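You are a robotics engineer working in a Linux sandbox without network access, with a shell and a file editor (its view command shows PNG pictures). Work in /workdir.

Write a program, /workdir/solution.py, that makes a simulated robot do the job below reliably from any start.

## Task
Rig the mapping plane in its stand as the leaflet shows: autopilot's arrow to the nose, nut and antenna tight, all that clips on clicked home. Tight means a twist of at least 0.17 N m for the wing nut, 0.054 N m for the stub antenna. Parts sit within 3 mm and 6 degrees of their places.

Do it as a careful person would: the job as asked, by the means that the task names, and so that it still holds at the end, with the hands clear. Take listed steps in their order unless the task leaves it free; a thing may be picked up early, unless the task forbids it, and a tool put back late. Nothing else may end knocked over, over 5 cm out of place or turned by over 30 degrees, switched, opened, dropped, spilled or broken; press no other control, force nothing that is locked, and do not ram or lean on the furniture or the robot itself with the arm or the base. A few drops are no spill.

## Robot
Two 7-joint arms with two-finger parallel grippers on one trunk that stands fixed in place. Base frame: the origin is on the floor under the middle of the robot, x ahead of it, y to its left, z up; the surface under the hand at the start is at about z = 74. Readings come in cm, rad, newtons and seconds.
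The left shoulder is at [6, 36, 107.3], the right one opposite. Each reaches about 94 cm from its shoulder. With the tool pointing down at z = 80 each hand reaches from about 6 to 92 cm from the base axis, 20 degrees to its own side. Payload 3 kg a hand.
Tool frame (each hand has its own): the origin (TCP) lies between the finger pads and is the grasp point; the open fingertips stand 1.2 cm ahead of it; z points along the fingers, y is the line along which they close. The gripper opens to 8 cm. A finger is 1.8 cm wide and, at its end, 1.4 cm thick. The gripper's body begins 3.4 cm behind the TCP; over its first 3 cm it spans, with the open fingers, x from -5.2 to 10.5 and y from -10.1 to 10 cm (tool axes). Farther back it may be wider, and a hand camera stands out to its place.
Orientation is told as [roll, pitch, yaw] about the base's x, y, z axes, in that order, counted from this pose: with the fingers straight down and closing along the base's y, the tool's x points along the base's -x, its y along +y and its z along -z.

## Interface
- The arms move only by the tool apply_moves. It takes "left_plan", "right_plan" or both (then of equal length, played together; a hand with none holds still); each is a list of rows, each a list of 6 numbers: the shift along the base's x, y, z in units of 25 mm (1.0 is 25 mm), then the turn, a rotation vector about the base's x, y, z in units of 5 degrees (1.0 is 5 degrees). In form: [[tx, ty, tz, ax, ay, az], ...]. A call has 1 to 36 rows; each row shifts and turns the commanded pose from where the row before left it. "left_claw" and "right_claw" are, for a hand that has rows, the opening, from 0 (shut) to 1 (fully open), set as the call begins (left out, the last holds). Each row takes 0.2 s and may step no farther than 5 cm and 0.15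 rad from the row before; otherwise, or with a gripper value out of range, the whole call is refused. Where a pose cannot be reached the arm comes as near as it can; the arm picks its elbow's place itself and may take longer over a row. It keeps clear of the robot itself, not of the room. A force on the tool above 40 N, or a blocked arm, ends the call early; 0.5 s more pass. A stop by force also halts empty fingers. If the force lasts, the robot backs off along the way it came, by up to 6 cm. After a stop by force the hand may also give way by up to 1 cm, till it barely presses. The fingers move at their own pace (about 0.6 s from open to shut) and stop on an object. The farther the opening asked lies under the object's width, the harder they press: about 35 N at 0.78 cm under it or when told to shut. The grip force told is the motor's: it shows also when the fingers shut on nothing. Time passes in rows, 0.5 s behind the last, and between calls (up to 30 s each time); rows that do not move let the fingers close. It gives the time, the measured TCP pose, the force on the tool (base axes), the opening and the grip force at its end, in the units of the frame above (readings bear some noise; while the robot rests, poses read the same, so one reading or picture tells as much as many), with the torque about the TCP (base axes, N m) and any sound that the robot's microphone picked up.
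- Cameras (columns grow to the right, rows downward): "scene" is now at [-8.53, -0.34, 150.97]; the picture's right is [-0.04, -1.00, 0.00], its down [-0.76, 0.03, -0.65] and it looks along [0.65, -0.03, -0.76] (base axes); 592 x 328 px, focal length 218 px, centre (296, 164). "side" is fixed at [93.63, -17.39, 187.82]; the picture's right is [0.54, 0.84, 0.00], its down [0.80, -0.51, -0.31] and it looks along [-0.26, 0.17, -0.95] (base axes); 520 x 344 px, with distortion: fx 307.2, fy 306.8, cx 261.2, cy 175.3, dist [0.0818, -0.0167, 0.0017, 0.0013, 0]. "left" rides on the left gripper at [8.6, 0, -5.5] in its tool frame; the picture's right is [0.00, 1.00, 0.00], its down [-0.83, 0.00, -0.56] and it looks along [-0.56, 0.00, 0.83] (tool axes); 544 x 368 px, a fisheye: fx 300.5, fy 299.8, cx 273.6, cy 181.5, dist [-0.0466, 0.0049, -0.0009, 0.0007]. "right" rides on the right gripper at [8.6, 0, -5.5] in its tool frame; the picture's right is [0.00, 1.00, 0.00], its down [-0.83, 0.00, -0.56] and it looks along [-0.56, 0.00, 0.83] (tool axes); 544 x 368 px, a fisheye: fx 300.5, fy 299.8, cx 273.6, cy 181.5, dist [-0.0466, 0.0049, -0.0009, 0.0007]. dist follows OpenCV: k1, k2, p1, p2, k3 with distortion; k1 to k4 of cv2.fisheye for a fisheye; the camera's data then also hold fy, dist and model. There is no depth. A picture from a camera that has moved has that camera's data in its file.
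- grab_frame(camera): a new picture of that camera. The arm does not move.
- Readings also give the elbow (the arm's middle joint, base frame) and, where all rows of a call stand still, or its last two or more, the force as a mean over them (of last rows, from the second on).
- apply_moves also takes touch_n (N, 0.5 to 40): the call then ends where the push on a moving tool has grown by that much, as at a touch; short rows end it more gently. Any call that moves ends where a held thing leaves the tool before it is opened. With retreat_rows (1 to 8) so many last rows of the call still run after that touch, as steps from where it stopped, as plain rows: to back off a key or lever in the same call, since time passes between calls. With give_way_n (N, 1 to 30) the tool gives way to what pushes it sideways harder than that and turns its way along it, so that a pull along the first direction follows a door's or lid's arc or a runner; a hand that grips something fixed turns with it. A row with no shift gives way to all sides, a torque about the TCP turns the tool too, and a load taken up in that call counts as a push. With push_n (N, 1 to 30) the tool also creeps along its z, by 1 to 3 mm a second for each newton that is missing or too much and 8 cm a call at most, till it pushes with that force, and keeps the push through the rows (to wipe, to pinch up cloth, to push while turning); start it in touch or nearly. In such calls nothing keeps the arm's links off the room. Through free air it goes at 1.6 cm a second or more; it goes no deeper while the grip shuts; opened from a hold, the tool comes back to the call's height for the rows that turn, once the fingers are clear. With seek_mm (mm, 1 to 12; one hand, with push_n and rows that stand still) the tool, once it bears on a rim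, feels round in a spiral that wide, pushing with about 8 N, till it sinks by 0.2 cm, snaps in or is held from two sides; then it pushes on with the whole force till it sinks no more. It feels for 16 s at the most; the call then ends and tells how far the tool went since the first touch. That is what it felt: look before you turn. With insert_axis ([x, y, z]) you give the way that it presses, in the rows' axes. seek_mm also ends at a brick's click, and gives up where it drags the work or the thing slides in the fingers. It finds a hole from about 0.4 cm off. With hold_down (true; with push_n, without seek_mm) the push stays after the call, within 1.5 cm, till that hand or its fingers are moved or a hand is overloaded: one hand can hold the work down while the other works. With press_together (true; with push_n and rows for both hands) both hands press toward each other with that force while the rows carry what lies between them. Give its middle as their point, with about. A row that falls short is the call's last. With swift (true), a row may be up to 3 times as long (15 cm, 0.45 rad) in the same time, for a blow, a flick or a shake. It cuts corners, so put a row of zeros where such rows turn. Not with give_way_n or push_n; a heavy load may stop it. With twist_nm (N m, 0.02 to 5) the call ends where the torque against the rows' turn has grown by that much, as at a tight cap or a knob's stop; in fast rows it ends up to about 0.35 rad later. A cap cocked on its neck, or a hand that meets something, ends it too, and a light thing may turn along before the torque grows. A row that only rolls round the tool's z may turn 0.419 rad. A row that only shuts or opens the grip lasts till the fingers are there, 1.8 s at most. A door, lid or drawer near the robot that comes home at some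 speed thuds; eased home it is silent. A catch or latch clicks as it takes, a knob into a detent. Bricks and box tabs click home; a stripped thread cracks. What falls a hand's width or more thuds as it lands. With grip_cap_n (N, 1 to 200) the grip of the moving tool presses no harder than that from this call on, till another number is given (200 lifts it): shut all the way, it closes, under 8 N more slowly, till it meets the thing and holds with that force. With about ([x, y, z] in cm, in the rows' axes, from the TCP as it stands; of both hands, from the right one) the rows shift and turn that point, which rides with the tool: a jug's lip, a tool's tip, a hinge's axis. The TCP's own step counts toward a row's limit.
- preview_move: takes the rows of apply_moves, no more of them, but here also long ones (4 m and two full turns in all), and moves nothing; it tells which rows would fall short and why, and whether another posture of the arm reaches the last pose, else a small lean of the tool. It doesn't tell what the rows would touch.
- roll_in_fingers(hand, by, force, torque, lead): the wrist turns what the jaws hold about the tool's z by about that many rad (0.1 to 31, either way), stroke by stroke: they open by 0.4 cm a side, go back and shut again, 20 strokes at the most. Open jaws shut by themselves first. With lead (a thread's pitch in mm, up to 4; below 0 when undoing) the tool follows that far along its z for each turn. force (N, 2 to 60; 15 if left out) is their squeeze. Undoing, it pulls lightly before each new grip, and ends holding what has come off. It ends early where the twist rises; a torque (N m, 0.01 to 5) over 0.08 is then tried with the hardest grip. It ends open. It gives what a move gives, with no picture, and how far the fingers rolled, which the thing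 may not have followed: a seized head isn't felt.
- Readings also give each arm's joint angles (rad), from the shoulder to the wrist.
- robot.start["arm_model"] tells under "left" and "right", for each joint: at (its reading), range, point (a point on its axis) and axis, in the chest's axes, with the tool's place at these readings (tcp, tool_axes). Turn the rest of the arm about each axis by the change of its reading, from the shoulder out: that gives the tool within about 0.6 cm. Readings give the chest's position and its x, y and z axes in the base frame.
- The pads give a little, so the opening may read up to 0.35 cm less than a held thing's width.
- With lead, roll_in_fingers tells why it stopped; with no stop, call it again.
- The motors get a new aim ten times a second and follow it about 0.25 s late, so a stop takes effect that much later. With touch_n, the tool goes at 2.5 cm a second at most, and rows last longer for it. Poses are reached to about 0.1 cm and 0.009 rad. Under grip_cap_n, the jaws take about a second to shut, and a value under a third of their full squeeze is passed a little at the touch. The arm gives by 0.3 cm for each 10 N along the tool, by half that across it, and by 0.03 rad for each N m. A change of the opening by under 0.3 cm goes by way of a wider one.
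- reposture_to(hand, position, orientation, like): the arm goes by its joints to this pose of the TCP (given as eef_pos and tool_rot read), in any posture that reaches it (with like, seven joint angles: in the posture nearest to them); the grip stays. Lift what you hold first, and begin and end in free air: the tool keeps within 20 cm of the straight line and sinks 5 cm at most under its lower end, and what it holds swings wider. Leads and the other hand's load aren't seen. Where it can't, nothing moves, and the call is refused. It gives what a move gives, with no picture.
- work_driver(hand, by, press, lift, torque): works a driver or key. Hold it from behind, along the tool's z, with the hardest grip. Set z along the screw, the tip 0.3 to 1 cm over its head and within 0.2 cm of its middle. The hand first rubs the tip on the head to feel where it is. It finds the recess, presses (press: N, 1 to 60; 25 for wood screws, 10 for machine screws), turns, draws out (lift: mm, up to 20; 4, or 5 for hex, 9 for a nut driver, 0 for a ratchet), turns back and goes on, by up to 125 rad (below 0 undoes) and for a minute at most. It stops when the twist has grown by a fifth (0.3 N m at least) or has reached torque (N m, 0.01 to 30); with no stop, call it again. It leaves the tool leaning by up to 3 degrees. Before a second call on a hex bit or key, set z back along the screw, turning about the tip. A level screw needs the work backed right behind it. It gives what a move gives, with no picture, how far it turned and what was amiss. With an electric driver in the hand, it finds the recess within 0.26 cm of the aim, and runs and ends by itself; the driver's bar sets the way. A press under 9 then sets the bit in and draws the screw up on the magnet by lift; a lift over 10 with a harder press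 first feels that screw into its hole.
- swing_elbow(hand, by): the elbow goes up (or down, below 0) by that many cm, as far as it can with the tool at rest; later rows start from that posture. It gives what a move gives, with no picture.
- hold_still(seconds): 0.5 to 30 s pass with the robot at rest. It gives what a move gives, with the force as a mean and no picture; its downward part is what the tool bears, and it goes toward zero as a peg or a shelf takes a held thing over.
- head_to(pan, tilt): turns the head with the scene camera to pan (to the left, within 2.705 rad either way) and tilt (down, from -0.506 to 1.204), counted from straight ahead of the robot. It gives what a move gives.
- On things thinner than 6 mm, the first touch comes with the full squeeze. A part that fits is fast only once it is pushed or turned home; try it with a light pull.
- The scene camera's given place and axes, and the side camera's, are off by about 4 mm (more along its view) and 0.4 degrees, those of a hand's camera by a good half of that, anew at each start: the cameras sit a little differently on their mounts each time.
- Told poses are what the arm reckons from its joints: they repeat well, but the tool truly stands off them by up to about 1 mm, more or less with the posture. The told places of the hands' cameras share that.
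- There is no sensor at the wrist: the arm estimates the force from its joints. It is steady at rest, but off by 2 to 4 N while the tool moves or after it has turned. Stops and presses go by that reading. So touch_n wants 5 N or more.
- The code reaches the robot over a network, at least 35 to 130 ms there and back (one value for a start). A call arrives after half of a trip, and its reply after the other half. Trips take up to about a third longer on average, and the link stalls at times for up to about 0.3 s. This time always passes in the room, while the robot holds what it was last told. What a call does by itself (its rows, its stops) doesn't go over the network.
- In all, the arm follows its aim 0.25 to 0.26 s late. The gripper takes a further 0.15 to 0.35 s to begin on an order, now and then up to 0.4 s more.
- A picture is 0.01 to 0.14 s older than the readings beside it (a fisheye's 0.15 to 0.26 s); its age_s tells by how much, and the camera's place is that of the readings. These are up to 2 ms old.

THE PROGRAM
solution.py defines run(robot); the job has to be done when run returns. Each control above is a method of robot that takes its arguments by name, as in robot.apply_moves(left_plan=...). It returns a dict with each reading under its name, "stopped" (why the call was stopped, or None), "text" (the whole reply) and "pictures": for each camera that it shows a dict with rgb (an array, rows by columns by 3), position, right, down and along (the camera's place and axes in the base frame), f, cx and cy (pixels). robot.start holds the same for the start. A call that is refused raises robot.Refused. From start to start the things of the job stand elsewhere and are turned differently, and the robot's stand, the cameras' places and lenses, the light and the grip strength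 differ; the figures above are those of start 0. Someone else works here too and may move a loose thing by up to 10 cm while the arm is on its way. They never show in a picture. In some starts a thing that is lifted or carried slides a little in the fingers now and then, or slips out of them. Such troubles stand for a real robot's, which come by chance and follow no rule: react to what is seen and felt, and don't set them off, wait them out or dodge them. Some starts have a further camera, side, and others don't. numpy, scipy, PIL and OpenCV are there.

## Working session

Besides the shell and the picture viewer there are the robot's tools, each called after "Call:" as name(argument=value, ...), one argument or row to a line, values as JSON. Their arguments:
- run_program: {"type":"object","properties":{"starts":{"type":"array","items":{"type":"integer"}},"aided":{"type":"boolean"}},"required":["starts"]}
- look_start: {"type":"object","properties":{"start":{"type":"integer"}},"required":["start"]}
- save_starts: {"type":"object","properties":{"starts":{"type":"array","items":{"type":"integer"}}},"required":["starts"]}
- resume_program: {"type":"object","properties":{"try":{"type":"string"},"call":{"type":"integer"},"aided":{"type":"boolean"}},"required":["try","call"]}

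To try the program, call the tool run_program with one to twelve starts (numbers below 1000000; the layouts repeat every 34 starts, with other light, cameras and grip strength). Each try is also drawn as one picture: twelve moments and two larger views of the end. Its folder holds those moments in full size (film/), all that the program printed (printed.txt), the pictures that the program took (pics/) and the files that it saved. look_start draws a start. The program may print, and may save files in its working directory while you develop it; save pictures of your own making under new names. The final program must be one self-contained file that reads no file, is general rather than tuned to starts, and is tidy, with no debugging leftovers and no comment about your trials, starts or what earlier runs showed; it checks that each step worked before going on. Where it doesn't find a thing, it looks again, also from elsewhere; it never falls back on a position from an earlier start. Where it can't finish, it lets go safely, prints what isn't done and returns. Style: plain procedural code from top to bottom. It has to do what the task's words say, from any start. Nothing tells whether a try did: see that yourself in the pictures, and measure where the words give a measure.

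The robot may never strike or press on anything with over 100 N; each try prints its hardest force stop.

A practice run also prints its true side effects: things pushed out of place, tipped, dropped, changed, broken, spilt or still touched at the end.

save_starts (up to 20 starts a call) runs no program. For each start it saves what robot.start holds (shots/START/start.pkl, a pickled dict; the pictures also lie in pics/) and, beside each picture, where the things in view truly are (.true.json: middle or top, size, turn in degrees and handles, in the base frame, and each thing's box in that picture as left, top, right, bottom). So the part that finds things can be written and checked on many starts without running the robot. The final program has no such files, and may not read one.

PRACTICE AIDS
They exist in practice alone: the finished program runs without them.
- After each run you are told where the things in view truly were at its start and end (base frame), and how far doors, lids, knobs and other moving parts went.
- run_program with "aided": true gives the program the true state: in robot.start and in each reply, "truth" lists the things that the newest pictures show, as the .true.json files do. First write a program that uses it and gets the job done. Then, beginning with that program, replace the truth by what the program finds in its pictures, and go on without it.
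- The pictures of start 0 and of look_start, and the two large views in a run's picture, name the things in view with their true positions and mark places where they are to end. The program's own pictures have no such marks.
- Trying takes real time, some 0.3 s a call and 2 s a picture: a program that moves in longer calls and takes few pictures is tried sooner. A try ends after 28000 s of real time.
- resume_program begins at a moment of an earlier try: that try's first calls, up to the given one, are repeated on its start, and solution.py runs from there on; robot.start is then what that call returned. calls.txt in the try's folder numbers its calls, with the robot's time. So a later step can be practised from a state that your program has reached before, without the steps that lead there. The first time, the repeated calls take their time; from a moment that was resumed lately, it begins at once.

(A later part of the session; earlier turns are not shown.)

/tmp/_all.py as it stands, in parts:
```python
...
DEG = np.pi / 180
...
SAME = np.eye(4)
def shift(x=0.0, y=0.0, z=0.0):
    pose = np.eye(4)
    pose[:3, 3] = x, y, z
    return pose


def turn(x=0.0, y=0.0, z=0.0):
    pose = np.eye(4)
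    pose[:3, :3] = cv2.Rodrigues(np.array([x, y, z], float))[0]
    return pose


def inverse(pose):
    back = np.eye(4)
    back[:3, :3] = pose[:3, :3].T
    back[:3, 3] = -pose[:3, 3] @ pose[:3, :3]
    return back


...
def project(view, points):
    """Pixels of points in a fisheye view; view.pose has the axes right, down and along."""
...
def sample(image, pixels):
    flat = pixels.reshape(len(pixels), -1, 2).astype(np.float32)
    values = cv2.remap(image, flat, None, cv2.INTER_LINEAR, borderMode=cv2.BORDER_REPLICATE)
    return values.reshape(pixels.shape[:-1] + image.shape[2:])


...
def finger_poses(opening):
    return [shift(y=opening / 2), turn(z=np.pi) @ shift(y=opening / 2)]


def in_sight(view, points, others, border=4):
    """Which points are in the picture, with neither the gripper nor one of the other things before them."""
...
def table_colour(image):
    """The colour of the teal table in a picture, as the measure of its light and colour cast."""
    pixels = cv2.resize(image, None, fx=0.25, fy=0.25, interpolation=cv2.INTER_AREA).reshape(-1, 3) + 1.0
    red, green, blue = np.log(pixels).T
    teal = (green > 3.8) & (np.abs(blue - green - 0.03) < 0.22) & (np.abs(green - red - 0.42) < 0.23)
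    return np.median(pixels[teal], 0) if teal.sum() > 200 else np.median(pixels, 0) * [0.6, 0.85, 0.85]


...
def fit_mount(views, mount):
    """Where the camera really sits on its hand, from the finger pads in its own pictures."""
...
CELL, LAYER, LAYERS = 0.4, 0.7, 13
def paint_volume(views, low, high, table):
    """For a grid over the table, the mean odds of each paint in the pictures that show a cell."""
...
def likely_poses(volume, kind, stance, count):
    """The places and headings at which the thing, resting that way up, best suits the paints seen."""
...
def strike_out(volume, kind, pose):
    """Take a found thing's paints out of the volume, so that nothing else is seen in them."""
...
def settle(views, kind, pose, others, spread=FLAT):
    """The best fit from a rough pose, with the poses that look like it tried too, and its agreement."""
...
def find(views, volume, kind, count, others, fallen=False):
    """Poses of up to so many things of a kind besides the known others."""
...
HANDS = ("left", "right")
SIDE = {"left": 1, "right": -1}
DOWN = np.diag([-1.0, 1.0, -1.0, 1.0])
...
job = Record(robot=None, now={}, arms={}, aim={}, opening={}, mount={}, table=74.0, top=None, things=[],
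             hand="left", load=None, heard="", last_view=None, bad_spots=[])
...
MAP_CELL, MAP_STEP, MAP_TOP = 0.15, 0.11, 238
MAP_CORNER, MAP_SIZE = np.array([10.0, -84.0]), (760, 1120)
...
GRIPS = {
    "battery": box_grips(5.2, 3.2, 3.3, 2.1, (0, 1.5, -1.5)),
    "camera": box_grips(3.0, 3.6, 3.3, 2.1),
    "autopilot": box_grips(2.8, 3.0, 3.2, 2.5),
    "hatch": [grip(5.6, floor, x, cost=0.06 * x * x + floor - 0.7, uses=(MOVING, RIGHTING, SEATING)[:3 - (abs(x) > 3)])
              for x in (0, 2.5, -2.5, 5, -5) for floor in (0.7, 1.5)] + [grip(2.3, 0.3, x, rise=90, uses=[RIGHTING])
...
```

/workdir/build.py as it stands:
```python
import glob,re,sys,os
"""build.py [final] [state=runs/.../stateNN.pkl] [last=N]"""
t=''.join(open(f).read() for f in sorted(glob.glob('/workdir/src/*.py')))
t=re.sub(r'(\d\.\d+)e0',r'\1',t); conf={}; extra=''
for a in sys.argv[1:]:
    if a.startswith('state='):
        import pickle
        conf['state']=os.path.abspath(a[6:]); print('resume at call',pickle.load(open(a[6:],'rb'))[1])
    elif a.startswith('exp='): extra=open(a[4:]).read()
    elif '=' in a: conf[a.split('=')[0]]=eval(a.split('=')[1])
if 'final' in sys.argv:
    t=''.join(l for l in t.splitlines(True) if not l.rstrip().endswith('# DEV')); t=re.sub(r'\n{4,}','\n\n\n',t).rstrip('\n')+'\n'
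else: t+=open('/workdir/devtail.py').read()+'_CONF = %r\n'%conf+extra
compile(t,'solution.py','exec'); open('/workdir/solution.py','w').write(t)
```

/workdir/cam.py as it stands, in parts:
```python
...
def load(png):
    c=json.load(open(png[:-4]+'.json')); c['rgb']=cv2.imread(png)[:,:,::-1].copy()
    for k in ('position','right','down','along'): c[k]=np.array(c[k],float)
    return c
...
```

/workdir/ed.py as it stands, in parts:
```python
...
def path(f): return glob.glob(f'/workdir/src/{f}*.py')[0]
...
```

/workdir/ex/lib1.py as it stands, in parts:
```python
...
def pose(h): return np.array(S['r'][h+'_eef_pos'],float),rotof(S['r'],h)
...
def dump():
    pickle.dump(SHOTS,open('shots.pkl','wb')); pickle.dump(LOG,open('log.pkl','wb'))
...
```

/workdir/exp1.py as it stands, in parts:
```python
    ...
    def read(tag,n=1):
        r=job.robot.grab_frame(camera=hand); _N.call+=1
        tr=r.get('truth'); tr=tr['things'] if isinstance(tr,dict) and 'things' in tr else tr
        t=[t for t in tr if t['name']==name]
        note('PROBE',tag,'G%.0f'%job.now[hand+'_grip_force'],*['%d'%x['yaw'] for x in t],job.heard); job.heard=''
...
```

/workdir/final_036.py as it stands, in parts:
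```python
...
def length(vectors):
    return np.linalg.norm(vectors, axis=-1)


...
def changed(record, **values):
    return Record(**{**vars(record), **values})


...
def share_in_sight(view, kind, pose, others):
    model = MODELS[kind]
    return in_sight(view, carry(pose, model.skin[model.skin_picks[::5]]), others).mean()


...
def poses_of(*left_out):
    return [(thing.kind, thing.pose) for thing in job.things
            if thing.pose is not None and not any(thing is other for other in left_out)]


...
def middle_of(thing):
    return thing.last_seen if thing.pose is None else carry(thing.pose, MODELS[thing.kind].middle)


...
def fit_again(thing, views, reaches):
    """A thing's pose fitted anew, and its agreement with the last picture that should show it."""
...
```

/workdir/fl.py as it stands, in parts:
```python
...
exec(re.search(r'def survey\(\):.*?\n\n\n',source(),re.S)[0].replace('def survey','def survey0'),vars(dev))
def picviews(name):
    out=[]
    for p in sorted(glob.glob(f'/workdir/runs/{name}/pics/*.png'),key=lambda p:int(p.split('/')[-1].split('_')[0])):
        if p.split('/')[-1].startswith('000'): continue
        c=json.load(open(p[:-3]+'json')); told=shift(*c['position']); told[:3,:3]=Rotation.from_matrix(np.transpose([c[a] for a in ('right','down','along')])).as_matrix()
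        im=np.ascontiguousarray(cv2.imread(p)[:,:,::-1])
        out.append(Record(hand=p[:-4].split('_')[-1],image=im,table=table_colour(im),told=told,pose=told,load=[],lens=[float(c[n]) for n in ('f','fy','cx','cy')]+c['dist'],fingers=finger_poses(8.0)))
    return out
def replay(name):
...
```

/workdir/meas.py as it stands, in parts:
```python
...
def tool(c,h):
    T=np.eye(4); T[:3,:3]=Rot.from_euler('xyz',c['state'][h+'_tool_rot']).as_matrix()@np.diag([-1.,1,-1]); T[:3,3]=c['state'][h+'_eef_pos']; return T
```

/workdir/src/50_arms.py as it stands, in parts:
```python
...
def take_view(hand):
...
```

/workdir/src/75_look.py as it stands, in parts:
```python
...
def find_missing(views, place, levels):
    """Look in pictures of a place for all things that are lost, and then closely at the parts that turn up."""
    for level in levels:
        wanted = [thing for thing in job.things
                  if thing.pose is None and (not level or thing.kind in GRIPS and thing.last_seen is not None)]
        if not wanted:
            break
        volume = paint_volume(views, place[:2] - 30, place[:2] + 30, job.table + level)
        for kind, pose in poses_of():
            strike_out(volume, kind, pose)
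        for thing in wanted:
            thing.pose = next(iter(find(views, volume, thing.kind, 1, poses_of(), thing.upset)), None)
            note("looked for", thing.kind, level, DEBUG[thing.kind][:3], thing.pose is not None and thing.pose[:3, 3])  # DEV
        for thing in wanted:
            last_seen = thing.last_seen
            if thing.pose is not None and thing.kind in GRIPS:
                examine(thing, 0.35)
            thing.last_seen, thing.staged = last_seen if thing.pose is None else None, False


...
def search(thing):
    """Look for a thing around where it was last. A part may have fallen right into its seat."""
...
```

View /workdir/v/a1.png

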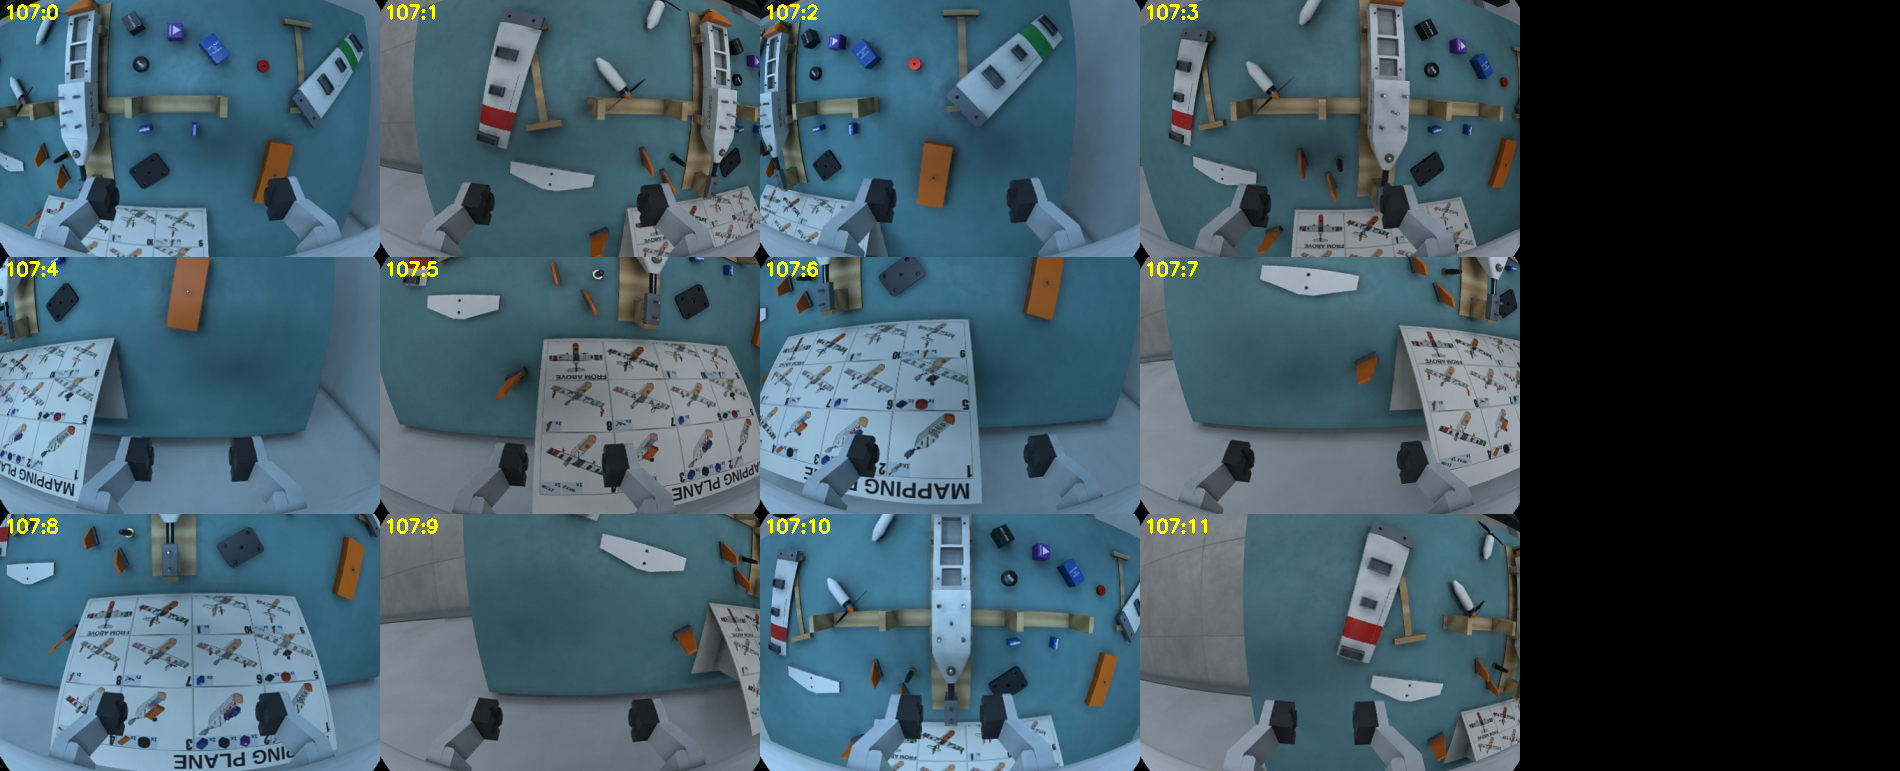

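```bash
cd /workdir && cat > lf4.py <<'E'
from fl import *
def views_of(name):
    out=[]
    for p in [p for p in sorted(glob.glob(f'/workdir/runs/{name}/pics/*.png'),key=lambda p:int(p.split('/')[-1].split('_')[0])) if not p.split('/')[-1].startswith('000')][:12]:
        c=json.load(open(p[:-3]+'json')); told=shift(*c['position']); told[:3,:3]=Rotation.from_matrix(np.transpose([c[a] for a in ('right','down','along')])).as_matrix()
        im=np.ascontiguousarray(cv2.imread(p)[:,:,::-1])
        out.append(Record(hand=p[:-4].split('_')[-1],image=im,table=table_colour(im),told=told,pose=told,load=[],lens=[float(c[n]) for n in ('f','fy','cx','cy')]+c['dist'],fingers=finger_poses(8.0)))
    V=out; S=[(53, 0, 24, 8), (53, 21, 24, 6), (72, 18, 8, 4), (75, 0, 8, 8), (72, -18, 8, 7), (53, -21, 24, 3)]
    for h in HANDS:
        own=[v for v in V if v.hand==h]
        M=np.mean([inverse(shift(x,y+SIDE[h]*26,job.table+32)@turn(y=p*DEG)@DOWN)@v.told for v,(x,y,p,o) in zip(own,S)],0); M[:3,:3]=Rotation.from_matrix(M[:3,:3]).as_matrix()
        for v,s in zip(own,S): v.tool=v.told@inverse(M); v.fingers=finger_poses(s[3])
        job.mount[h]=fit_mount(own,M)
        for v in own: v.pose=v.tool@job.mount[h]
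    return V
def prep(name):
    import os
    f=f'/tmp/sv/{name}.pkl'; os.makedirs('/tmp/sv',exist_ok=True)
    if os.path.exists(f): return pickle.load(open(f,'rb'))
    V=views_of(name); vol=paint_volume(V,MAP_CORNER,MAP_CORNER+np.multiply(MAP_SIZE,MAP_CELL),job.table)
    F=find(V,vol,'fuselage',1,[])[0]; strike_out(vol,'stand',F)
    pickle.dump((V,vol,F),open(f,'wb')); return V,vol,F
if __name__=='__main__':
  for name in sys.argv[1:]:
    t=time.time(); V,vol,F=prep(name); O=[('fuselage',F),('stand',F)]
    D=cv2.distanceTransform(np.pad(vol.top,1),cv2.DIST_L2,3)[1:-1,1:-1]*CELL
    out=[]
    for p in likely_poses(vol,'leaflet',SAME,7):
        s,q=settle(V,'leaflet',p,O); c=np.clip(((p[:2,3]-vol.corner[:2])/CELL).astype(int),0,np.array(D.shape)-1)
        out.append('(%.0f,%.0f,%.0f° d%.0f→%.0f,%.0f %.2f)'%(p[0,3]-F[0,3],p[1,3]-F[1,3],np.degrees(np.arctan2(p[1,0],p[0,0])),D[tuple(c)],q[0,3]-F[0,3],q[1,3]-F[1,3],s))
        if s>0.6: break
    print(name,*out,'%.0fs'%(time.time()-t),flush=True)
E
ls runs | grep -E "^(036|034|030|026|025)_" | tac | timeout 570 xargs -n 6 -P 2 python lf4.py
```

```text
036_start126 (24,-8,0° d23→25,-8 0.88) 2s
036_start98 (25,2,0° d22→25,2 0.88) 3s
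036_start125 (26,1,3° d21→26,1 0.91) 2s
036_start96 (26,3,0° d21→26,3 0.85) 2s
036_start114 (24,-13,3° d23→24,-13 0.88) 2s
036_start231 (25,-2,-3° d21→25,-2 0.78) 2s
036_start112 (24,0,0° d22→25,0 0.80) 2s
036_start221 (26,-2,0° d21→26,-2 0.87) 2s
036_start167 (24,-6,0° d22→25,-6 0.74) 2s
036_start107 (-5,70,90° d7→-5,70 0.43) (22,3,0° d48→23,3 0.29) (11,-42,-10° d27→12,-41 0.06) (-8,69,90° d6→-8,70 0.45) (10,-46,-10° d23→11,-47 0.07) (12,-38,-10° d31→12,-37 0.07) (2,-42,-109° d27→3,-42 0.06) 3s
036_start131 (25,4,0° d22→25,4 0.84) 2s
036_start106 (24,0,3° d22→24,1 0.83) 2s
034_start84 (26,1,3° d21→26,1 0.90) 2s
034_start94 (26,1,-3° d21→26,0 0.90) 2s
034_start197 (25,-2,-3° d21→25,-2 0.87) 2s
034_start92 (24,-7,0° d23→25,-8 0.88) 3s
034_start190 (25,0,0° d22→25,0 0.72) 2s
034_start91 (26,1,3° d21→26,1 0.91) 2s
034_start187 (26,-1,0° d21→26,-1 0.74) 2s
034_start90 (21,2,0° d25→22,2 0.81) 2s
034_start133 (25,-6,0° d22→25,-7 0.78) 2s
034_start89 (25,1,0° d22→25,1 0.86) 2s
034_start117 (25,2,0° d21→26,2 0.92) 2s
034_start87 (24,3,0° d23→24,3 0.88) 2s
030_start83 (26,3,0° d21→26,2 0.86) 2s
030_start66 (25,-1,0° d21→25,-1 0.92) 2s
030_start82 (25,-2,0° d21→26,-2 0.75) 2s
030_start41 (22,2,-3° d24→22,2 0.82) 3s
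030_start81 (26,-0,0° d21→26,0 0.77) 3s
030_start38 (24,1,3° d23→24,1 0.78) 3s
030_start80 (24,-13,3° d23→24,-13 0.87) 3s
030_start33 (26,-9,0° d21→26,-9 0.87) 2s
030_start79 (25,-1,-3° d22→25,-1 0.84) 2s
030_start31 (25,-6,0° d22→25,-6 0.79) 2s
030_start69 (24,-3,0° d23→25,-3 0.88) 2s
030_start188 (24,-4,-3° d22→25,-4 0.88) 2s
026_start78 (25,0,0° d22→25,0 0.79) 2s
026_start72 (24,1,3° d23→24,1 0.81) 2s
026_start77 (24,1,3° d23→24,1 0.91) 2s
026_start71 (26,0,0° d21→26,-0 0.82) 2s
026_start76 (24,-2,0° d23→25,-3 0.87) 2s
026_start163 (25,-2,-3° d22→25,-2 0.83) 2s
026_start75 (22,2,-3° d24→22,2 0.83) 2s
026_start156 (24,0,0° d23→25,0 0.89) 3s
026_start74 (26,0,-3° d21→26,1 0.84) 3s
026_start154 (24,-4,-3° d22→25,-4 0.88) 3s
026_start73 (22,3,0° d24→23,3 0.78) 3s
026_start153 (25,-1,0° d21→26,-1 0.87) 3s
025_start30 (25,2,0° d22→25,2 0.86) 3s
025_start22 (22,2,0° d25→22,2 0.82) 3s
025_start29 (25,4,0° d22→25,4 0.84) 3s
025_start21 (26,1,0° d21→25,1 0.90) 3s
025_start28 (25,3,0° d21→26,3 0.76) 3s
025_start19 (24,3,0° d23→24,3 0.88) 3s
025_start26 (26,0,-3° d21→26,0 0.89) 3s
025_start16 (26,1,0° d21→26,1 0.82) 3s
025_start24 (24,-7,0° d23→25,-8 0.87) 3s
025_start15 (25,2,0° d21→26,2 0.90) 3s
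025_start23 (26,1,3° d21→26,1 0.93) 3s
025_start14 (25,-2,0° d22→26,-2 0.88) 3s
```

```bash
cd /workdir && cat > tc.py <<'E'
from lf4 import *
def true_table(v,F):
    pts=np.array([(F[0,3]+x,F[1,3]+y,74.) for x in range(-20,21,2) for y in range(-64,65,2)]+[(F[0,3]+x,F[1,3]+s*y,74.) for x in range(22,42,2) for y in range(42,65,2) for s in (1,-1)])
    pts=pts[in_sight(v,pts,[])]
    return np.median(sample(v.image,project(v,pts))+1.0,0)
ch=lambda c:np.array([np.log(c[1]/c[0]),np.log(c[2]/c[1])])
if __name__=='__main__':
  R=[]
  for f in sorted(glob.glob('/tmp/sv/*.pkl')):
    V,vol,F=pickle.load(open(f,'rb'))
    for h in HANDS:
        own=[v for v in V if v.hand==h]; T=np.array([ch(true_table(v,F)) for v in own]); E=np.array([ch(v.table) for v in own])
        R.append((*np.median(T,0),np.abs(E-np.median(T,0)).max(),f[8:-4],h))
  R.sort()
  for r in R[:10]+R[-14:]: print('%.2f %.2f err %.2f %s %s'%r)
  R.sort(key=lambda r:r[1]); print()
  for r in R[:5]+R[-5:]: print('%.2f %.2f err %.2f %s %s'%r)
E
python tc.py; grep -n "table_colour" src/*.py; grep -n "def take_view" -A16 src/50_arms.py
```

```text
0.16 -0.10 err 0.05 030_start66 left
0.24 -0.03 err 0.05 036_start126 left
0.24 -0.03 err 0.06 026_start71 right
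0.26 -0.07 err 0.05 026_start163 left
0.26 -0.03 err 0.04 034_start84 left
0.26 -0.05 err 0.04 030_start69 left
0.26 -0.08 err 0.04 025_start30 right
0.27 -0.01 err 0.07 026_start71 left
0.27 -0.05 err 0.05 025_start30 left
0.27 -0.07 err 0.07 026_start153 right
0.39 0.02 err 0.03 036_start106 right
0.39 0.06 err 0.04 034_start133 right
0.39 0.09 err 0.04 036_start221 right
0.40 0.04 err 0.04 036_start114 left
0.40 0.06 err 0.05 025_start16 left
0.40 0.09 err 0.03 036_start107 right
0.40 0.12 err 0.06 034_start190 right
0.41 0.09 err 0.04 025_start24 right
0.41 0.07 err 0.05 030_start82 left
0.41 0.05 err 0.03 026_start156 right
0.42 0.10 err 0.03 036_start112 right
0.43 0.09 err 0.03 034_start133 left
0.43 0.02 err 0.03 025_start29 right
0.58 0.19 err 0.28 036_start107 left

0.16 -0.10 err 0.05 030_start66 left
0.32 -0.08 err 0.05 036_start231 left
0.26 -0.08 err 0.04 025_start30 right
0.27 -0.07 err 0.07 026_start153 right
0.26 -0.07 err 0.05 026_start163 left
0.37 0.10 err 0.06 034_start91 left
0.42 0.10 err 0.03 036_start112 right
0.38 0.11 err 0.04 034_start91 right
0.40 0.12 err 0.06 034_start190 right
0.58 0.19 err 0.28 036_start107 left
src/30_edges.py:68:def table_colour(image):
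src/50_arms.py:156:    view = Record(hand=hand, image=image, table=table_colour(image), tool=tool, told=told,
150:def take_view(hand):
151-    picture = job.robot.grab_frame(camera=hand)["pictures"][hand]
152-    tool, told = tool_pose(hand), shift(*picture["position"])
153-    told[:3, :3] = np.transpose([picture[axis] for axis in ("right", "down", "along")])
154-    opening = job.now[hand + "_gripper_width"]
155-    image = np.ascontiguousarray(picture["rgb"], np.uint8)
156-    view = Record(hand=hand, image=image, table=table_colour(image), tool=tool, told=told,
157-                  load=[(job.load.part.kind, tool @ job.load.held)] if job.load else [],
158-                  pose=tool @ job.mount[hand] if hand in job.mount else told,
159-                  lens=[float(picture[name]) for name in ("f", "fy", "cx", "cy")] + list(map(float, picture["dist"])),
160-                  fingers=finger_poses(job.opening[hand] if abs(job.opening[hand] - opening) < 0.12 else opening))
161-    job.last_view = view
162-    return view
```

Call:
save_starts(
  starts=[300,301,302,303,304,305,306,307,308,309,310,311,312,313,314,315,316,317,318,319],
)

```text
shots/300: start.pkl, pics/000_scene.true.json, pics/000_right.true.json, pics/000_left.true.json, pics/000_side.true.json
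shots/301: start.pkl, pics/000_scene.true.json, pics/000_right.true.json, pics/000_left.true.json, pics/000_side.true.json
shots/302: start.pkl, pics/000_scene.true.json, pics/000_right.true.json, pics/000_left.true.json, pics/000_side.true.json
shots/303: start.pkl, pics/000_scene.true.json, pics/000_right.true.json, pics/000_left.true.json, pics/000_side.true.json
shots/304: start.pkl, pics/000_scene.true.json, pics/000_right.true.json, pics/000_left.true.json, pics/000_side.true.json
shots/305: start.pkl, pics/000_scene.true.json, pics/000_right.true.json, pics/000_left.true.json, pics/000_side.true.json
shots/306: start.pkl, pics/000_scene.true.json, pics/000_right.true.json, pics/000_left.true.json, pics/000_side.true.json
shots/307: start.pkl, pics/000_scene.true.json, pics/000_right.true.json, pics/000_left.true.json, pics/000_side.true.json
shots/308: start.pkl, pics/000_scene.true.json, pics/000_right.true.json, pics/000_left.true.json, pics/000_side.true.json
shots/309: start.pkl, pics/000_scene.true.json, pics/000_right.true.json, pics/000_left.true.json, pics/000_side.true.json
shots/310: start.pkl, pics/000_scene.true.json, pics/000_right.true.json, pics/000_left.true.json, pics/000_side.true.json
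shots/311: start.pkl, pics/000_scene.true.json, pics/000_right.true.json, pics/000_left.true.json, pics/000_side.true.json
shots/312: start.pkl, pics/000_scene.true.json, pics/000_right.true.json, pics/000_left.true.json, pics/000_side.true.json
shots/313: start.pkl, pics/000_scene.true.json, pics/000_right.true.json, pics/000_left.true.json, pics/000_side.true.json
shots/314: start.pkl, pics/000_scene.true.json, pics/000_right.true.json, pics/000_left.true.json, pics/000_side.true.json
shots/315: start.pkl, pics/000_scene.true.json, pics/000_right.true.json, pics/000_left.true.json, pics/000_side.true.json
shots/316: start.pkl, pics/000_scene.true.json, pics/000_right.true.json, pics/000_left.true.json, pics/000_side.true.json
shots/317: start.pkl, pics/000_scene.true.json, pics/000_right.true.json, pics/000_left.true.json, pics/000_side.true.json
shots/318: start.pkl, pics/000_scene.true.json, pics/000_right.true.json, pics/000_left.true.json, pics/000_side.true.json
shots/319: start.pkl, pics/000_scene.true.json, pics/000_right.true.json, pics/000_left.true.json, pics/000_side.true.json
```

```bash
cd /workdir && grep -n "^job" -B2 -A6 src/*.py | head -40; ls shots | wc -l; ls shots/0 shots/0/pics
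```

```text
src/50_arms.py-9-
src/50_arms.py-10-# All that is known at the moment: the last readings, what each hand was last told, and the things.
src/50_arms.py:11:job = Record(robot=None, now={}, arms={}, aim={}, opening={}, mount={}, table=74.0, top=None, things=[],
src/50_arms.py-12-             hand="left", load=None, heard="", last_view=None, bad_spots=[])
src/50_arms.py-13-
src/50_arms.py-14-
src/50_arms.py-15-class Trouble(Exception):
src/50_arms.py-16-    """Something did not work, and may be tried again."""
src/50_arms.py-17-
54
shots/0:
pics
start.pkl

shots/0/pics:
000_left.json
000_left.png
000_left.true.json
000_right.json
000_right.png
000_right.true.json
000_scene.json
000_scene.png
000_scene.true.json
000_side.json
000_side.png
000_side.true.json
```

```bash
cd /workdir && cat > tc2.py <<'E'
from tc import *
def px(image):
    p=cv2.resize(image,None,fx=.25,fy=.25,interpolation=cv2.INTER_AREA).reshape(-1,3)+1.0
    return p,np.log(p).T
R=[]
for f in sorted(glob.glob('/tmp/sv/*.pkl')):
    V,vol,F=pickle.load(open(f,'rb'))
    for h in HANDS:
        own=[v for v in V if v.hand==h]; T=np.median([ch(true_table(v,F)) for v in own],0)
        p,(r,g,b)=px(own[0].image)
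        R.append((*T,*np.percentile(g-r,[60,70,80]),*np.percentile(b-g,[50,70]),*np.median(np.c_[g-r,b-g][g-r>np.percentile(g-r,50)],0)))
R=np.array(R); np.set_printoptions(precision=2,suppress=True)
for k,n in enumerate(['p60','p70','p80']): d=R[:,2+k]-R[:,0]; print(n,d.mean().round(3),d.min().round(2),d.max().round(2))
for k,n in enumerate(['b50','b70']): d=R[:,5+k]-R[:,1]; print(n,d.mean().round(3),d.min().round(2),d.max().round(2))
d=R[:,7:9]-R[:,:2]; print('tealer half',d.mean(0),d.min(0),d.max(0))
S=[]
for d in glob.glob('shots/*')+glob.glob('runs/*'):
    for h in HANDS:
        im=cv2.imread(f'{d}/pics/000_{h}.png')
        if im is None: continue
        p,(r,g,b)=px(im[:,:,::-1]); m=g-r>np.percentile(g-r,50)
        S.append((*np.median(np.c_[g-r,b-g,g][m],0).round(2).tolist(),int(re.findall(r'\d+$',d)[0]),h))
S=sorted(set(S)); print(len(S)); print(S[:10]); print(S[-10:])
S.sort(key=lambda s:s[1]); print(S[:5]); print(S[-5:])
S.sort(key=lambda s:s[2]); print(S[:5]); print(S[-5:])
E
python tc2.py
```

```text
p60 0.013 -0.07 0.06
p70 0.029 0.01 0.07
p80 0.04 0.02 0.08
b50 0.005 -0.01 0.01
b70 0.012 0.0 0.02
tealer half [0.03 0.01] [0.01 0.  ] [0.07 0.02]
292
[(0.2, -0.09, 4.8, 66, 'left'), (0.27, -0.11, 4.73, 6, 'left'), (0.27, -0.09, 4.67, 39, 'left'), (0.27, -0.07, 4.74, 95, 'left'), (0.27, -0.02, 5.06, 126, 'left'), (0.27, 0.0, 5.14, 54, 'left'), (0.27, 0.02, 4.79, 102, 'left'), (0.28, -0.02, 4.54, 316, 'left'), (0.29, -0.07, 4.7, 30, 'right'), (0.29, -0.04, 4.53, 85, 'left')]
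[(0.44, 0.12, 4.74, 8, 'left'), (0.45, 0.03, 4.64, 29, 'right'), (0.45, 0.05, 4.64, 114, 'left'), (0.45, 0.08, 4.75, 82, 'left'), (0.45, 0.1, 4.53, 133, 'left'), (0.45, 0.13, 4.72, 190, 'right'), (0.46, 0.07, 4.67, 16, 'left'), (0.46, 0.1, 4.45, 112, 'right'), (0.47, 0.15, 4.57, 55, 'left'), (0.61, 0.21, 4.6, 107, 'left')]
[(0.27, -0.11, 4.73, 6, 'left'), (0.3, -0.1, 4.5, 60, 'left'), (0.2, -0.09, 4.8, 66, 'left'), (0.27, -0.09, 4.67, 39, 'left'), (0.27, -0.07, 4.74, 95, 'left')]
[(0.43, 0.11, 4.54, 107, 'right'), (0.44, 0.12, 4.74, 8, 'left'), (0.45, 0.13, 4.72, 190, 'right'), (0.47, 0.15, 4.57, 55, 'left'), (0.61, 0.21, 4.6, 107, 'left')]
[(0.42, 0.09, 4.38, 79, 'left'), (0.37, 0.03, 4.41, 106, 'left'), (0.33, -0.03, 4.42, 35, 'left'), (0.32, -0.01, 4.45, 303, 'right'), (0.4, 0.08, 4.45, 112, 'left')]
[(0.27, -0.02, 5.06, 126, 'left'), (0.33, 0.0, 5.09, 33, 'left'), (0.31, -0.02, 5.1, 54, 'right'), (0.36, -0.01, 5.12, 307, 'right'), (0.27, 0.0, 5.14, 54, 'left')][ WARN:0@4.290] global loadsave.cpp:275 findDecoder imread_('runs/024_start5/pics/000_left.png'): can't open/read file: check file path/integrity
[ WARN:0@4.290] global loadsave.cpp:275 findDecoder imread_('runs/024_start5/pics/000_right.png'): can't open/read file: check file path/integrity
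[ WARN:0@5.309] global loadsave.cpp:275 findDecoder imread_('runs/021_start70/pics/000_left.png'): can't open/read file: check file path/integrity
[ WARN:0@5.309] global loadsave.cpp:275 findDecoder imread_('runs/021_start70/pics/000_right.png'): can't open/read file: check file path/integrity
[ WARN:0@6.164] global loadsave.cpp:275 findDecoder imread_('runs/035_start91/pics/000_left.png'): can't open/read file: check file path/integrity
[ WARN:0@6.164] global loadsave.cpp:275 findDecoder imread_('runs/035_start91/pics/000_right.png'): can't open/read file: check file path/integrity
[ WARN:0@6.184] global loadsave.cpp:275 findDecoder imread_('runs/019_start37/pics/000_left.png'): can't open/read file: check file path/integrity
[ WARN:0@6.184] global loadsave.cpp:275 findDecoder imread_('runs/019_start37/pics/000_right.png'): can't open/read file: check file path/integrity
[ WARN:0@6.474] global loadsave.cpp:275 findDecoder imread_('runs/031_start81/pics/000_left.png'): can't open/read file: check file path/integrity
[ WARN:0@6.474] global loadsave.cpp:275 findDecoder imread_('runs/031_start81/pics/000_right.png'): can't open/read file: check file path/integrity
[ WARN:0@6.953] global loadsave.cpp:275 findDecoder imread_('runs/033_start83/pics/000_left.png'): can't open/read file: check file path/integrity
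[ WARN:0@6.953] global loadsave.cpp:275 findDecoder imread_('runs/033_start83/pics/000_right.png'): can't open/read file: check file path/integrity
[ WARN:0@7.045] global loadsave.cpp:275 findDecoder imread_('runs/023_start5/pics/000_left.png'): can't open/read file: check file path/integrity
[ WARN:0@7.045] global loadsave.cpp:275 findDecoder imread_('runs/023_start5/pics/000_right.png'): can't open/read file: check file path/integrity
[ WARN:0@7.382] global loadsave.cpp:275 findDecoder imread_('runs/018_start37/pics/000_left.png'): can't open/read file: check file path/integrity
[ WARN:0@7.382] global loadsave.cpp:275 findDecoder imread_('runs/018_start37/pics/000_right.png'): can't open/read file: check file path/integrity
[ WARN:0@7.784] global loadsave.cpp:275 findDecoder imread_('runs/032_start31/pics/000_left.png'): can't open/read file: check file path/integrity
[ WARN:0@7.784] global loadsave.cpp:275 findDecoder imread_('runs/032_start31/pics/000_right.png'): can't open/read file: check file path/integrity
```

```bash
cd /workdir && python - <<'E'
import re
def rep(p,a,b):
    s=open(p).read(); assert s.count(a)==1,(p,a,s.count(a)); open(p,'w').write(s.replace(a,b))
s=open('src/30_edges.py').read()
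old=re.search(r'def table_colour\(image\):.*?\n\n\n',s,re.S)[0]
rep('src/30_edges.py',old,'')
new='''def table_colour(hand, image):
    """The colour of the teal table in a picture, as the measure of its light and colour cast.

    The hue that the table has for a camera is that of the greener half of its first picture.
    """
    pixels = cv2.resize(image, None, fx=0.25, fy=0.25, interpolation=cv2.INTER_AREA).reshape(-1, 3) + 1.0
    hues = np.diff(np.log(pixels))
    usual = job.hue.setdefault(hand, np.median(hues[hues[:, 0] >= np.median(hues[:, 0])], 0))
    teal = (pixels[:, 1] > 45) & (np.abs(hues - usual - [0.06, 0]) < 0.23).all(1)
    return np.median(pixels[teal], 0) if teal.sum() > 200 else np.median(pixels, 0) * [0.6, 0.85, 0.85]


'''
rep('src/50_arms.py','def take_view(hand):',new+'def take_view(hand):')
rep('src/50_arms.py','table=table_colour(image)','table=table_colour(hand, image)')
rep('src/50_arms.py','mount={}, table=74.0','mount={}, hue={}, table=74.0')
rep('src/75_look.py','(not level or thing.kind in GRIPS and thing.last_seen is not None)','(not level or thing.upset and thing.last_seen is not None)')
rep('fl.py','table=table_colour(im)',"table=table_colour(p[:-4].split('_')[-1],im)")
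rep('lf4.py','table=table_colour(im)',"table=table_colour(p[:-4].split('_')[-1],im)")
rep('lf4.py','def views_of(name):\n','def views_of(name):\n    job.hue.clear()\n')
rep('fl.py','def picviews(name):\n','def picviews(name):\n    job.hue.clear()\n')
E
head -20 dev.py; python build.py final
(timeout 550 python fl.py 036_start107 > o107.txt 2>&1 &  timeout 550 python fl.py 030_start66 > o66.txt 2>&1; wait); paste o107.txt o66.txt
```

```text
import os
os.environ['OPENBLAS_NUM_THREADS']='1'
import glob,pickle,re,sys,time,numpy as np,cv2
from meas import stack,frame,gam
np.set_printoptions(precision=3,suppress=True,linewidth=170)
def source(upto='99'):
    return ''.join(open(f).read() for f in sorted(glob.glob('/workdir/src/*.py')) if os.path.basename(f)[:2]<=upto)
open('/tmp/_all.py','w').write(source()); exec(compile(source(),'/tmp/_all.py','exec'))
def tool_of(st,h):
    T=np.eye(4); T[:3,:3]=Rotation.from_euler('xyz',st[h+'_tool_rot']).as_matrix()@np.diag([-1.,1,-1]); T[:3,3]=st[h+'_eef_pos']; return T
def mkview(c,mount=None):
    h=c['hand']; T=tool_of(c['state'],h)
    v=Record(image=c['rgb'],tool=T,pose=T@(MOUNT if mount is None else mount[h]),lens=[float(x) for x in (c['f'],c['fy'],c['cx'],c['cy'],*c['dist'])],fingers=finger_poses(c['state'][h+'_gripper_width']),hand=h,state=c['state'],tag=c.get('tag'),load=[])
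    v.table=table_colour(v.image)
    return v
def loadviews(path,mount=None): return [mkview(c,mount) for c in pickle.load(open(glob.glob(f'/workdir/runs/{path}*/shots.pkl')[0],'rb'))]
def overlay(view,items,size=400,others=(),box=None,g=0.7,pad=12):
    cs=[c for c in (edge_cues(view,k,p,others,3) for k,p in items) if c]
    if not cs and box is None: return np.zeros((10,10,3),np.uint8)
    if box is None:
survey {}	survey {'camera': [0.58, 0.14], 'autopilot': [0.59, 0.21, 0.16], 'servo': [0.65, 0.56, 0.14]}
fuselage [48.5  5.  81.3] [0.81]	fuselage [58.5 10.  81.3] [0.75]
stand [48.7  5.  78.2] []	stand [58.7 10.  78.3] []
leaflet [80.6  8.3 87. ] [0.77]	leaflet [93.3  9.  87.2] [0.92]
green wing [42.1 58.8 76.1] [0.88]	green wing [60.5 53.8 76.5] [0.84]
red wing [ 45.1 -38.6  75.9] [0.88]	red wing [ 72. -35.  76.] [0.89]
rest [41.  49.3 74.8] [0.81, 0.78]	rest [ 60.7 -31.7  74.8] [0.78, 0.72]
rest [ 45.1 -32.1  74.7] [0.81, 0.78]	rest [52.6 52.8 74.7] [0.78, 0.72]
hatch [64.7 43.5 75.6] [0.94]	hatch [66.4 31.7 75.5] [0.83]
tailplane [ 65.5 -29.8  74.4] [0.94]	tailplane [ 78.9 -17.1  74.5] [0.93]
pod [30.  -8.3 75.7] [0.69, 0.69]	pod [ 46.1 -15.5  75.7] [0.66, 0.63]
pod [ 45.1 -17.7  75.7] [0.69, 0.69]	pod [42.5 -0.8 75.9] [0.66, 0.63]
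clamp [64.2 17.1 74.3] [0.6]	clamp [80.1 27.7 74.3] [0.84]
battery [39.8 30.2 75.6] [0.9]	battery [51.5 27.5 75.7] [0.89]
camera [33.9 14.8 75.6] [0.78]	camera [46.  36.7 75.7] [0.58, 0.14]
autopilot [36.4 23.  75.6] [0.77]	autopilot [46.5 17.2 75.7] [0.59, 0.21, 0.16, 0.05]
fin [ 80.8 -18.9  78. ] [0.87]	fin [53.8  1.6 78.2] [0.73]
winglet [66.1 -4.5 76.6] [0.84, 0.76]	winglet [75.  -6.4 76.8] [0.78, 0.77]
winglet [ 61.1 -10.3  76.7] [0.84, 0.76]	winglet [66.9 -9.8 76.8] [0.78, 0.77]
antenna [61.2 -3.  77. ] [0.76]	antenna [70.6 -0.2 77. ] [0.73]
gps [42.3 16.3 74.6] [0.76]	gps [41.2 22.4 74.7] [0.74]
nut [42.4 40.1 74.7] [0.87]	nut [63.6 43.2 74.7] [0.7]
servo [54.8 17.2 75.3] [0.75, 0.73]	servo [71.7 20.7 75.3] [0.65, 0.56, 0.14, 0.04]
servo [54.9 26.6 75.3] [0.75, 0.73]	servo [36.9 35.3 75.4] [0.65, 0.56, 0.14, 0.04]
```

```bash
cd /workdir && cat > tc3.py <<'E'
import glob,cv2,numpy as np,solution as N,final_036 as O
for d in sorted(glob.glob('runs/036_*'))+['runs/030_start66']:
    N.job.hue.clear(); D=[]
    for p in [p for p in sorted(glob.glob(d+'/pics/*.png'),key=lambda p:int(p.split('/')[-1].split('_')[0])) if not p.split('/')[-1].startswith('000')]:
        im=np.ascontiguousarray(cv2.imread(p)[:,:,::-1]); h=p[:-4].split('_')[-1]
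        a,b=np.log(N.table_colour(h,im)),np.log(O.table_colour(im))
        D.append((np.abs(a-b).max(),np.abs(np.diff(a)-N.job.hue[h]).max(),np.abs(np.diff(b)-N.job.hue[h]).max()))
    D=np.array(D); print(d,len(D),'diff med/max',np.median(D[:,0]).round(3),D[:,0].max().round(3),'hue err new/old',D[:,1:].max(0).round(2))
E
python tc3.py
```

```text
runs/036_start106 132 diff med/max 0.0 0.022 hue err new/old [0.04 0.04]
runs/036_start107 162 diff med/max 0.057 0.534 hue err new/old [0.03 0.33]
runs/036_start112 160 diff med/max 0.0 0.063 hue err new/old [0.04 0.06]
runs/036_start114 182 diff med/max 0.008 0.164 hue err new/old [0.04 0.08]
runs/036_start125 151 diff med/max 0.0 0.026 hue err new/old [0.05 0.05]
runs/036_start126 146 diff med/max 0.0 0.068 hue err new/old [0.05 0.05]
runs/036_start131 173 diff med/max 0.0 0.015 hue err new/old [0.04 0.04]
runs/036_start167 138 diff med/max 0.0 0.02 hue err new/old [0.04 0.04]
runs/036_start221 175 diff med/max 0.0 0.017 hue err new/old [0.04 0.04]
runs/036_start231 167 diff med/max 0.0 0.026 hue err new/old [0.06 0.06]
runs/036_start96 146 diff med/max 0.0 0.021 hue err new/old [0.04 0.04]
runs/036_start98 142 diff med/max 0.0 0.024 hue err new/old [0.04 0.04]
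runs/030_start66 142 diff med/max 0.017 0.137 hue err new/old [0.04 0.05]
```

```bash
cd /workdir && cat > tc4.py <<'E'
from fl import *
import final_036 as O
V=replay('036_start107')
for t in job.things:
    if t.kind not in GRIPS: continue
    out=[]
    for k,v in enumerate(V[:70]):
        if length(middle_of(t)-v.pose[:3,3])<(38 if t.kind=='clamp' else 24) and share_in_sight(v,t.kind,t.pose,poses_of(t))>.8:
            p,a=fit_again(t,[v],(8,4,3)); b=fit_again(t,[changed(v,table=O.table_colour(v.image))],(8,4,3))[1]
            if max(a,b)>.25: out.append('%d%s:%.2f/%.2f'%(k,v.hand[0],a,b))
    print(t.kind,*out)
E
timeout 500 python tc4.py
```

```text
survey {}
green wing
red wing
hatch 44l:0.96/0.97 45l:0.94/0.95
tailplane
pod 15l:0.73/0.71
pod
clamp 36l:0.50/0.51 38l:0.51/0.56 39l:0.58/0.64 40l:0.48/0.56 41l:0.76/0.94 42l:0.76/0.91 43l:0.72/0.79 44l:0.70/0.78 50r:0.83/0.83 55l:0.96/0.98 56l:0.87/0.92
battery 12l:0.91/0.91 13l:0.89/0.89
camera 15l:0.93/0.93 16l:0.94/0.94 17r:0.94/0.93
autopilot 12l:0.82/0.82 13l:0.85/0.85 22r:0.83/0.83 23r:0.87/0.87 25r:0.89/0.89 26r:0.84/0.83 27r:0.81/0.81 29r:0.85/0.85 31r:0.86/0.86 32r:0.89/0.89
fin
winglet 66l:0.76/0.76 67l:0.75/0.72
winglet
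antenna 66l:0.86/0.87 67l:0.85/0.86
gps 13l:0.85/0.86 17r:0.80/0.81 18r:0.86/0.86 25r:0.86/0.86 29r:0.88/0.88 31r:0.76/0.76 32r:0.81/0.81 34r:0.86/0.86 37l:0.77/0.82 50r:0.84/0.84 51r:0.90/0.90
nut 13l:0.30/0.30
servo 36l:0.87/0.87 37l:0.82/0.83
servo 38l:0.87/0.87 41l:0.86/0.85
```

```bash
cd /workdir && python build.py final && diff solution.py final_036.py; awk 'length>120' solution.py; grep -nE "DEV|note\(|DEBUG" solution.py; python -c "import solution"
```

```text
457a458,465
> def table_colour(image):
>     """The colour of the teal table in a picture, as the measure of its light and colour cast."""
>     pixels = cv2.resize(image, None, fx=0.25, fy=0.25, interpolation=cv2.INTER_AREA).reshape(-1, 3) + 1.0
>     red, green, blue = np.log(pixels).T
>     teal = (green > 3.8) & (np.abs(blue - green - 0.03) < 0.22) & (np.abs(green - red - 0.42) < 0.23)
>     return np.median(pixels[teal], 0) if teal.sum() > 200 else np.median(pixels, 0) * [0.6, 0.85, 0.85]
> 
> 
859c867
< job = Record(robot=None, now={}, arms={}, aim={}, opening={}, mount={}, hue={}, table=74.0, top=None, things=[],
---
> job = Record(robot=None, now={}, arms={}, aim={}, opening={}, mount={}, table=74.0, top=None, things=[],
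997,1008d1004
< def table_colour(hand, image):
<     """The colour of the teal table in a picture, as the measure of its light and colour cast.
< 
<     The hue that the table has for a camera is that of the greener half of its first picture.
<     """
<     pixels = cv2.resize(image, None, fx=0.25, fy=0.25, interpolation=cv2.INTER_AREA).reshape(-1, 3) + 1.0
<     hues = np.diff(np.log(pixels))
<     usual = job.hue.setdefault(hand, np.median(hues[hues[:, 0] >= np.median(hues[:, 0])], 0))
<     teal = (pixels[:, 1] > 45) & (np.abs(hues - usual - [0.06, 0]) < 0.23).all(1)
<     return np.median(pixels[teal], 0) if teal.sum() > 200 else np.median(pixels, 0) * [0.6, 0.85, 0.85]
< 
< 
1015c1011
<     view = Record(hand=hand, image=image, table=table_colour(hand, image), tool=tool, told=told,
---
>     view = Record(hand=hand, image=image, table=table_colour(image), tool=tool, told=told,
1732c1728
<                   if thing.pose is None and (not level or thing.upset and thing.last_seen is not None)]
---
>                   if thing.pose is None and (not level or thing.kind in GRIPS and thing.last_seen is not None)]
```

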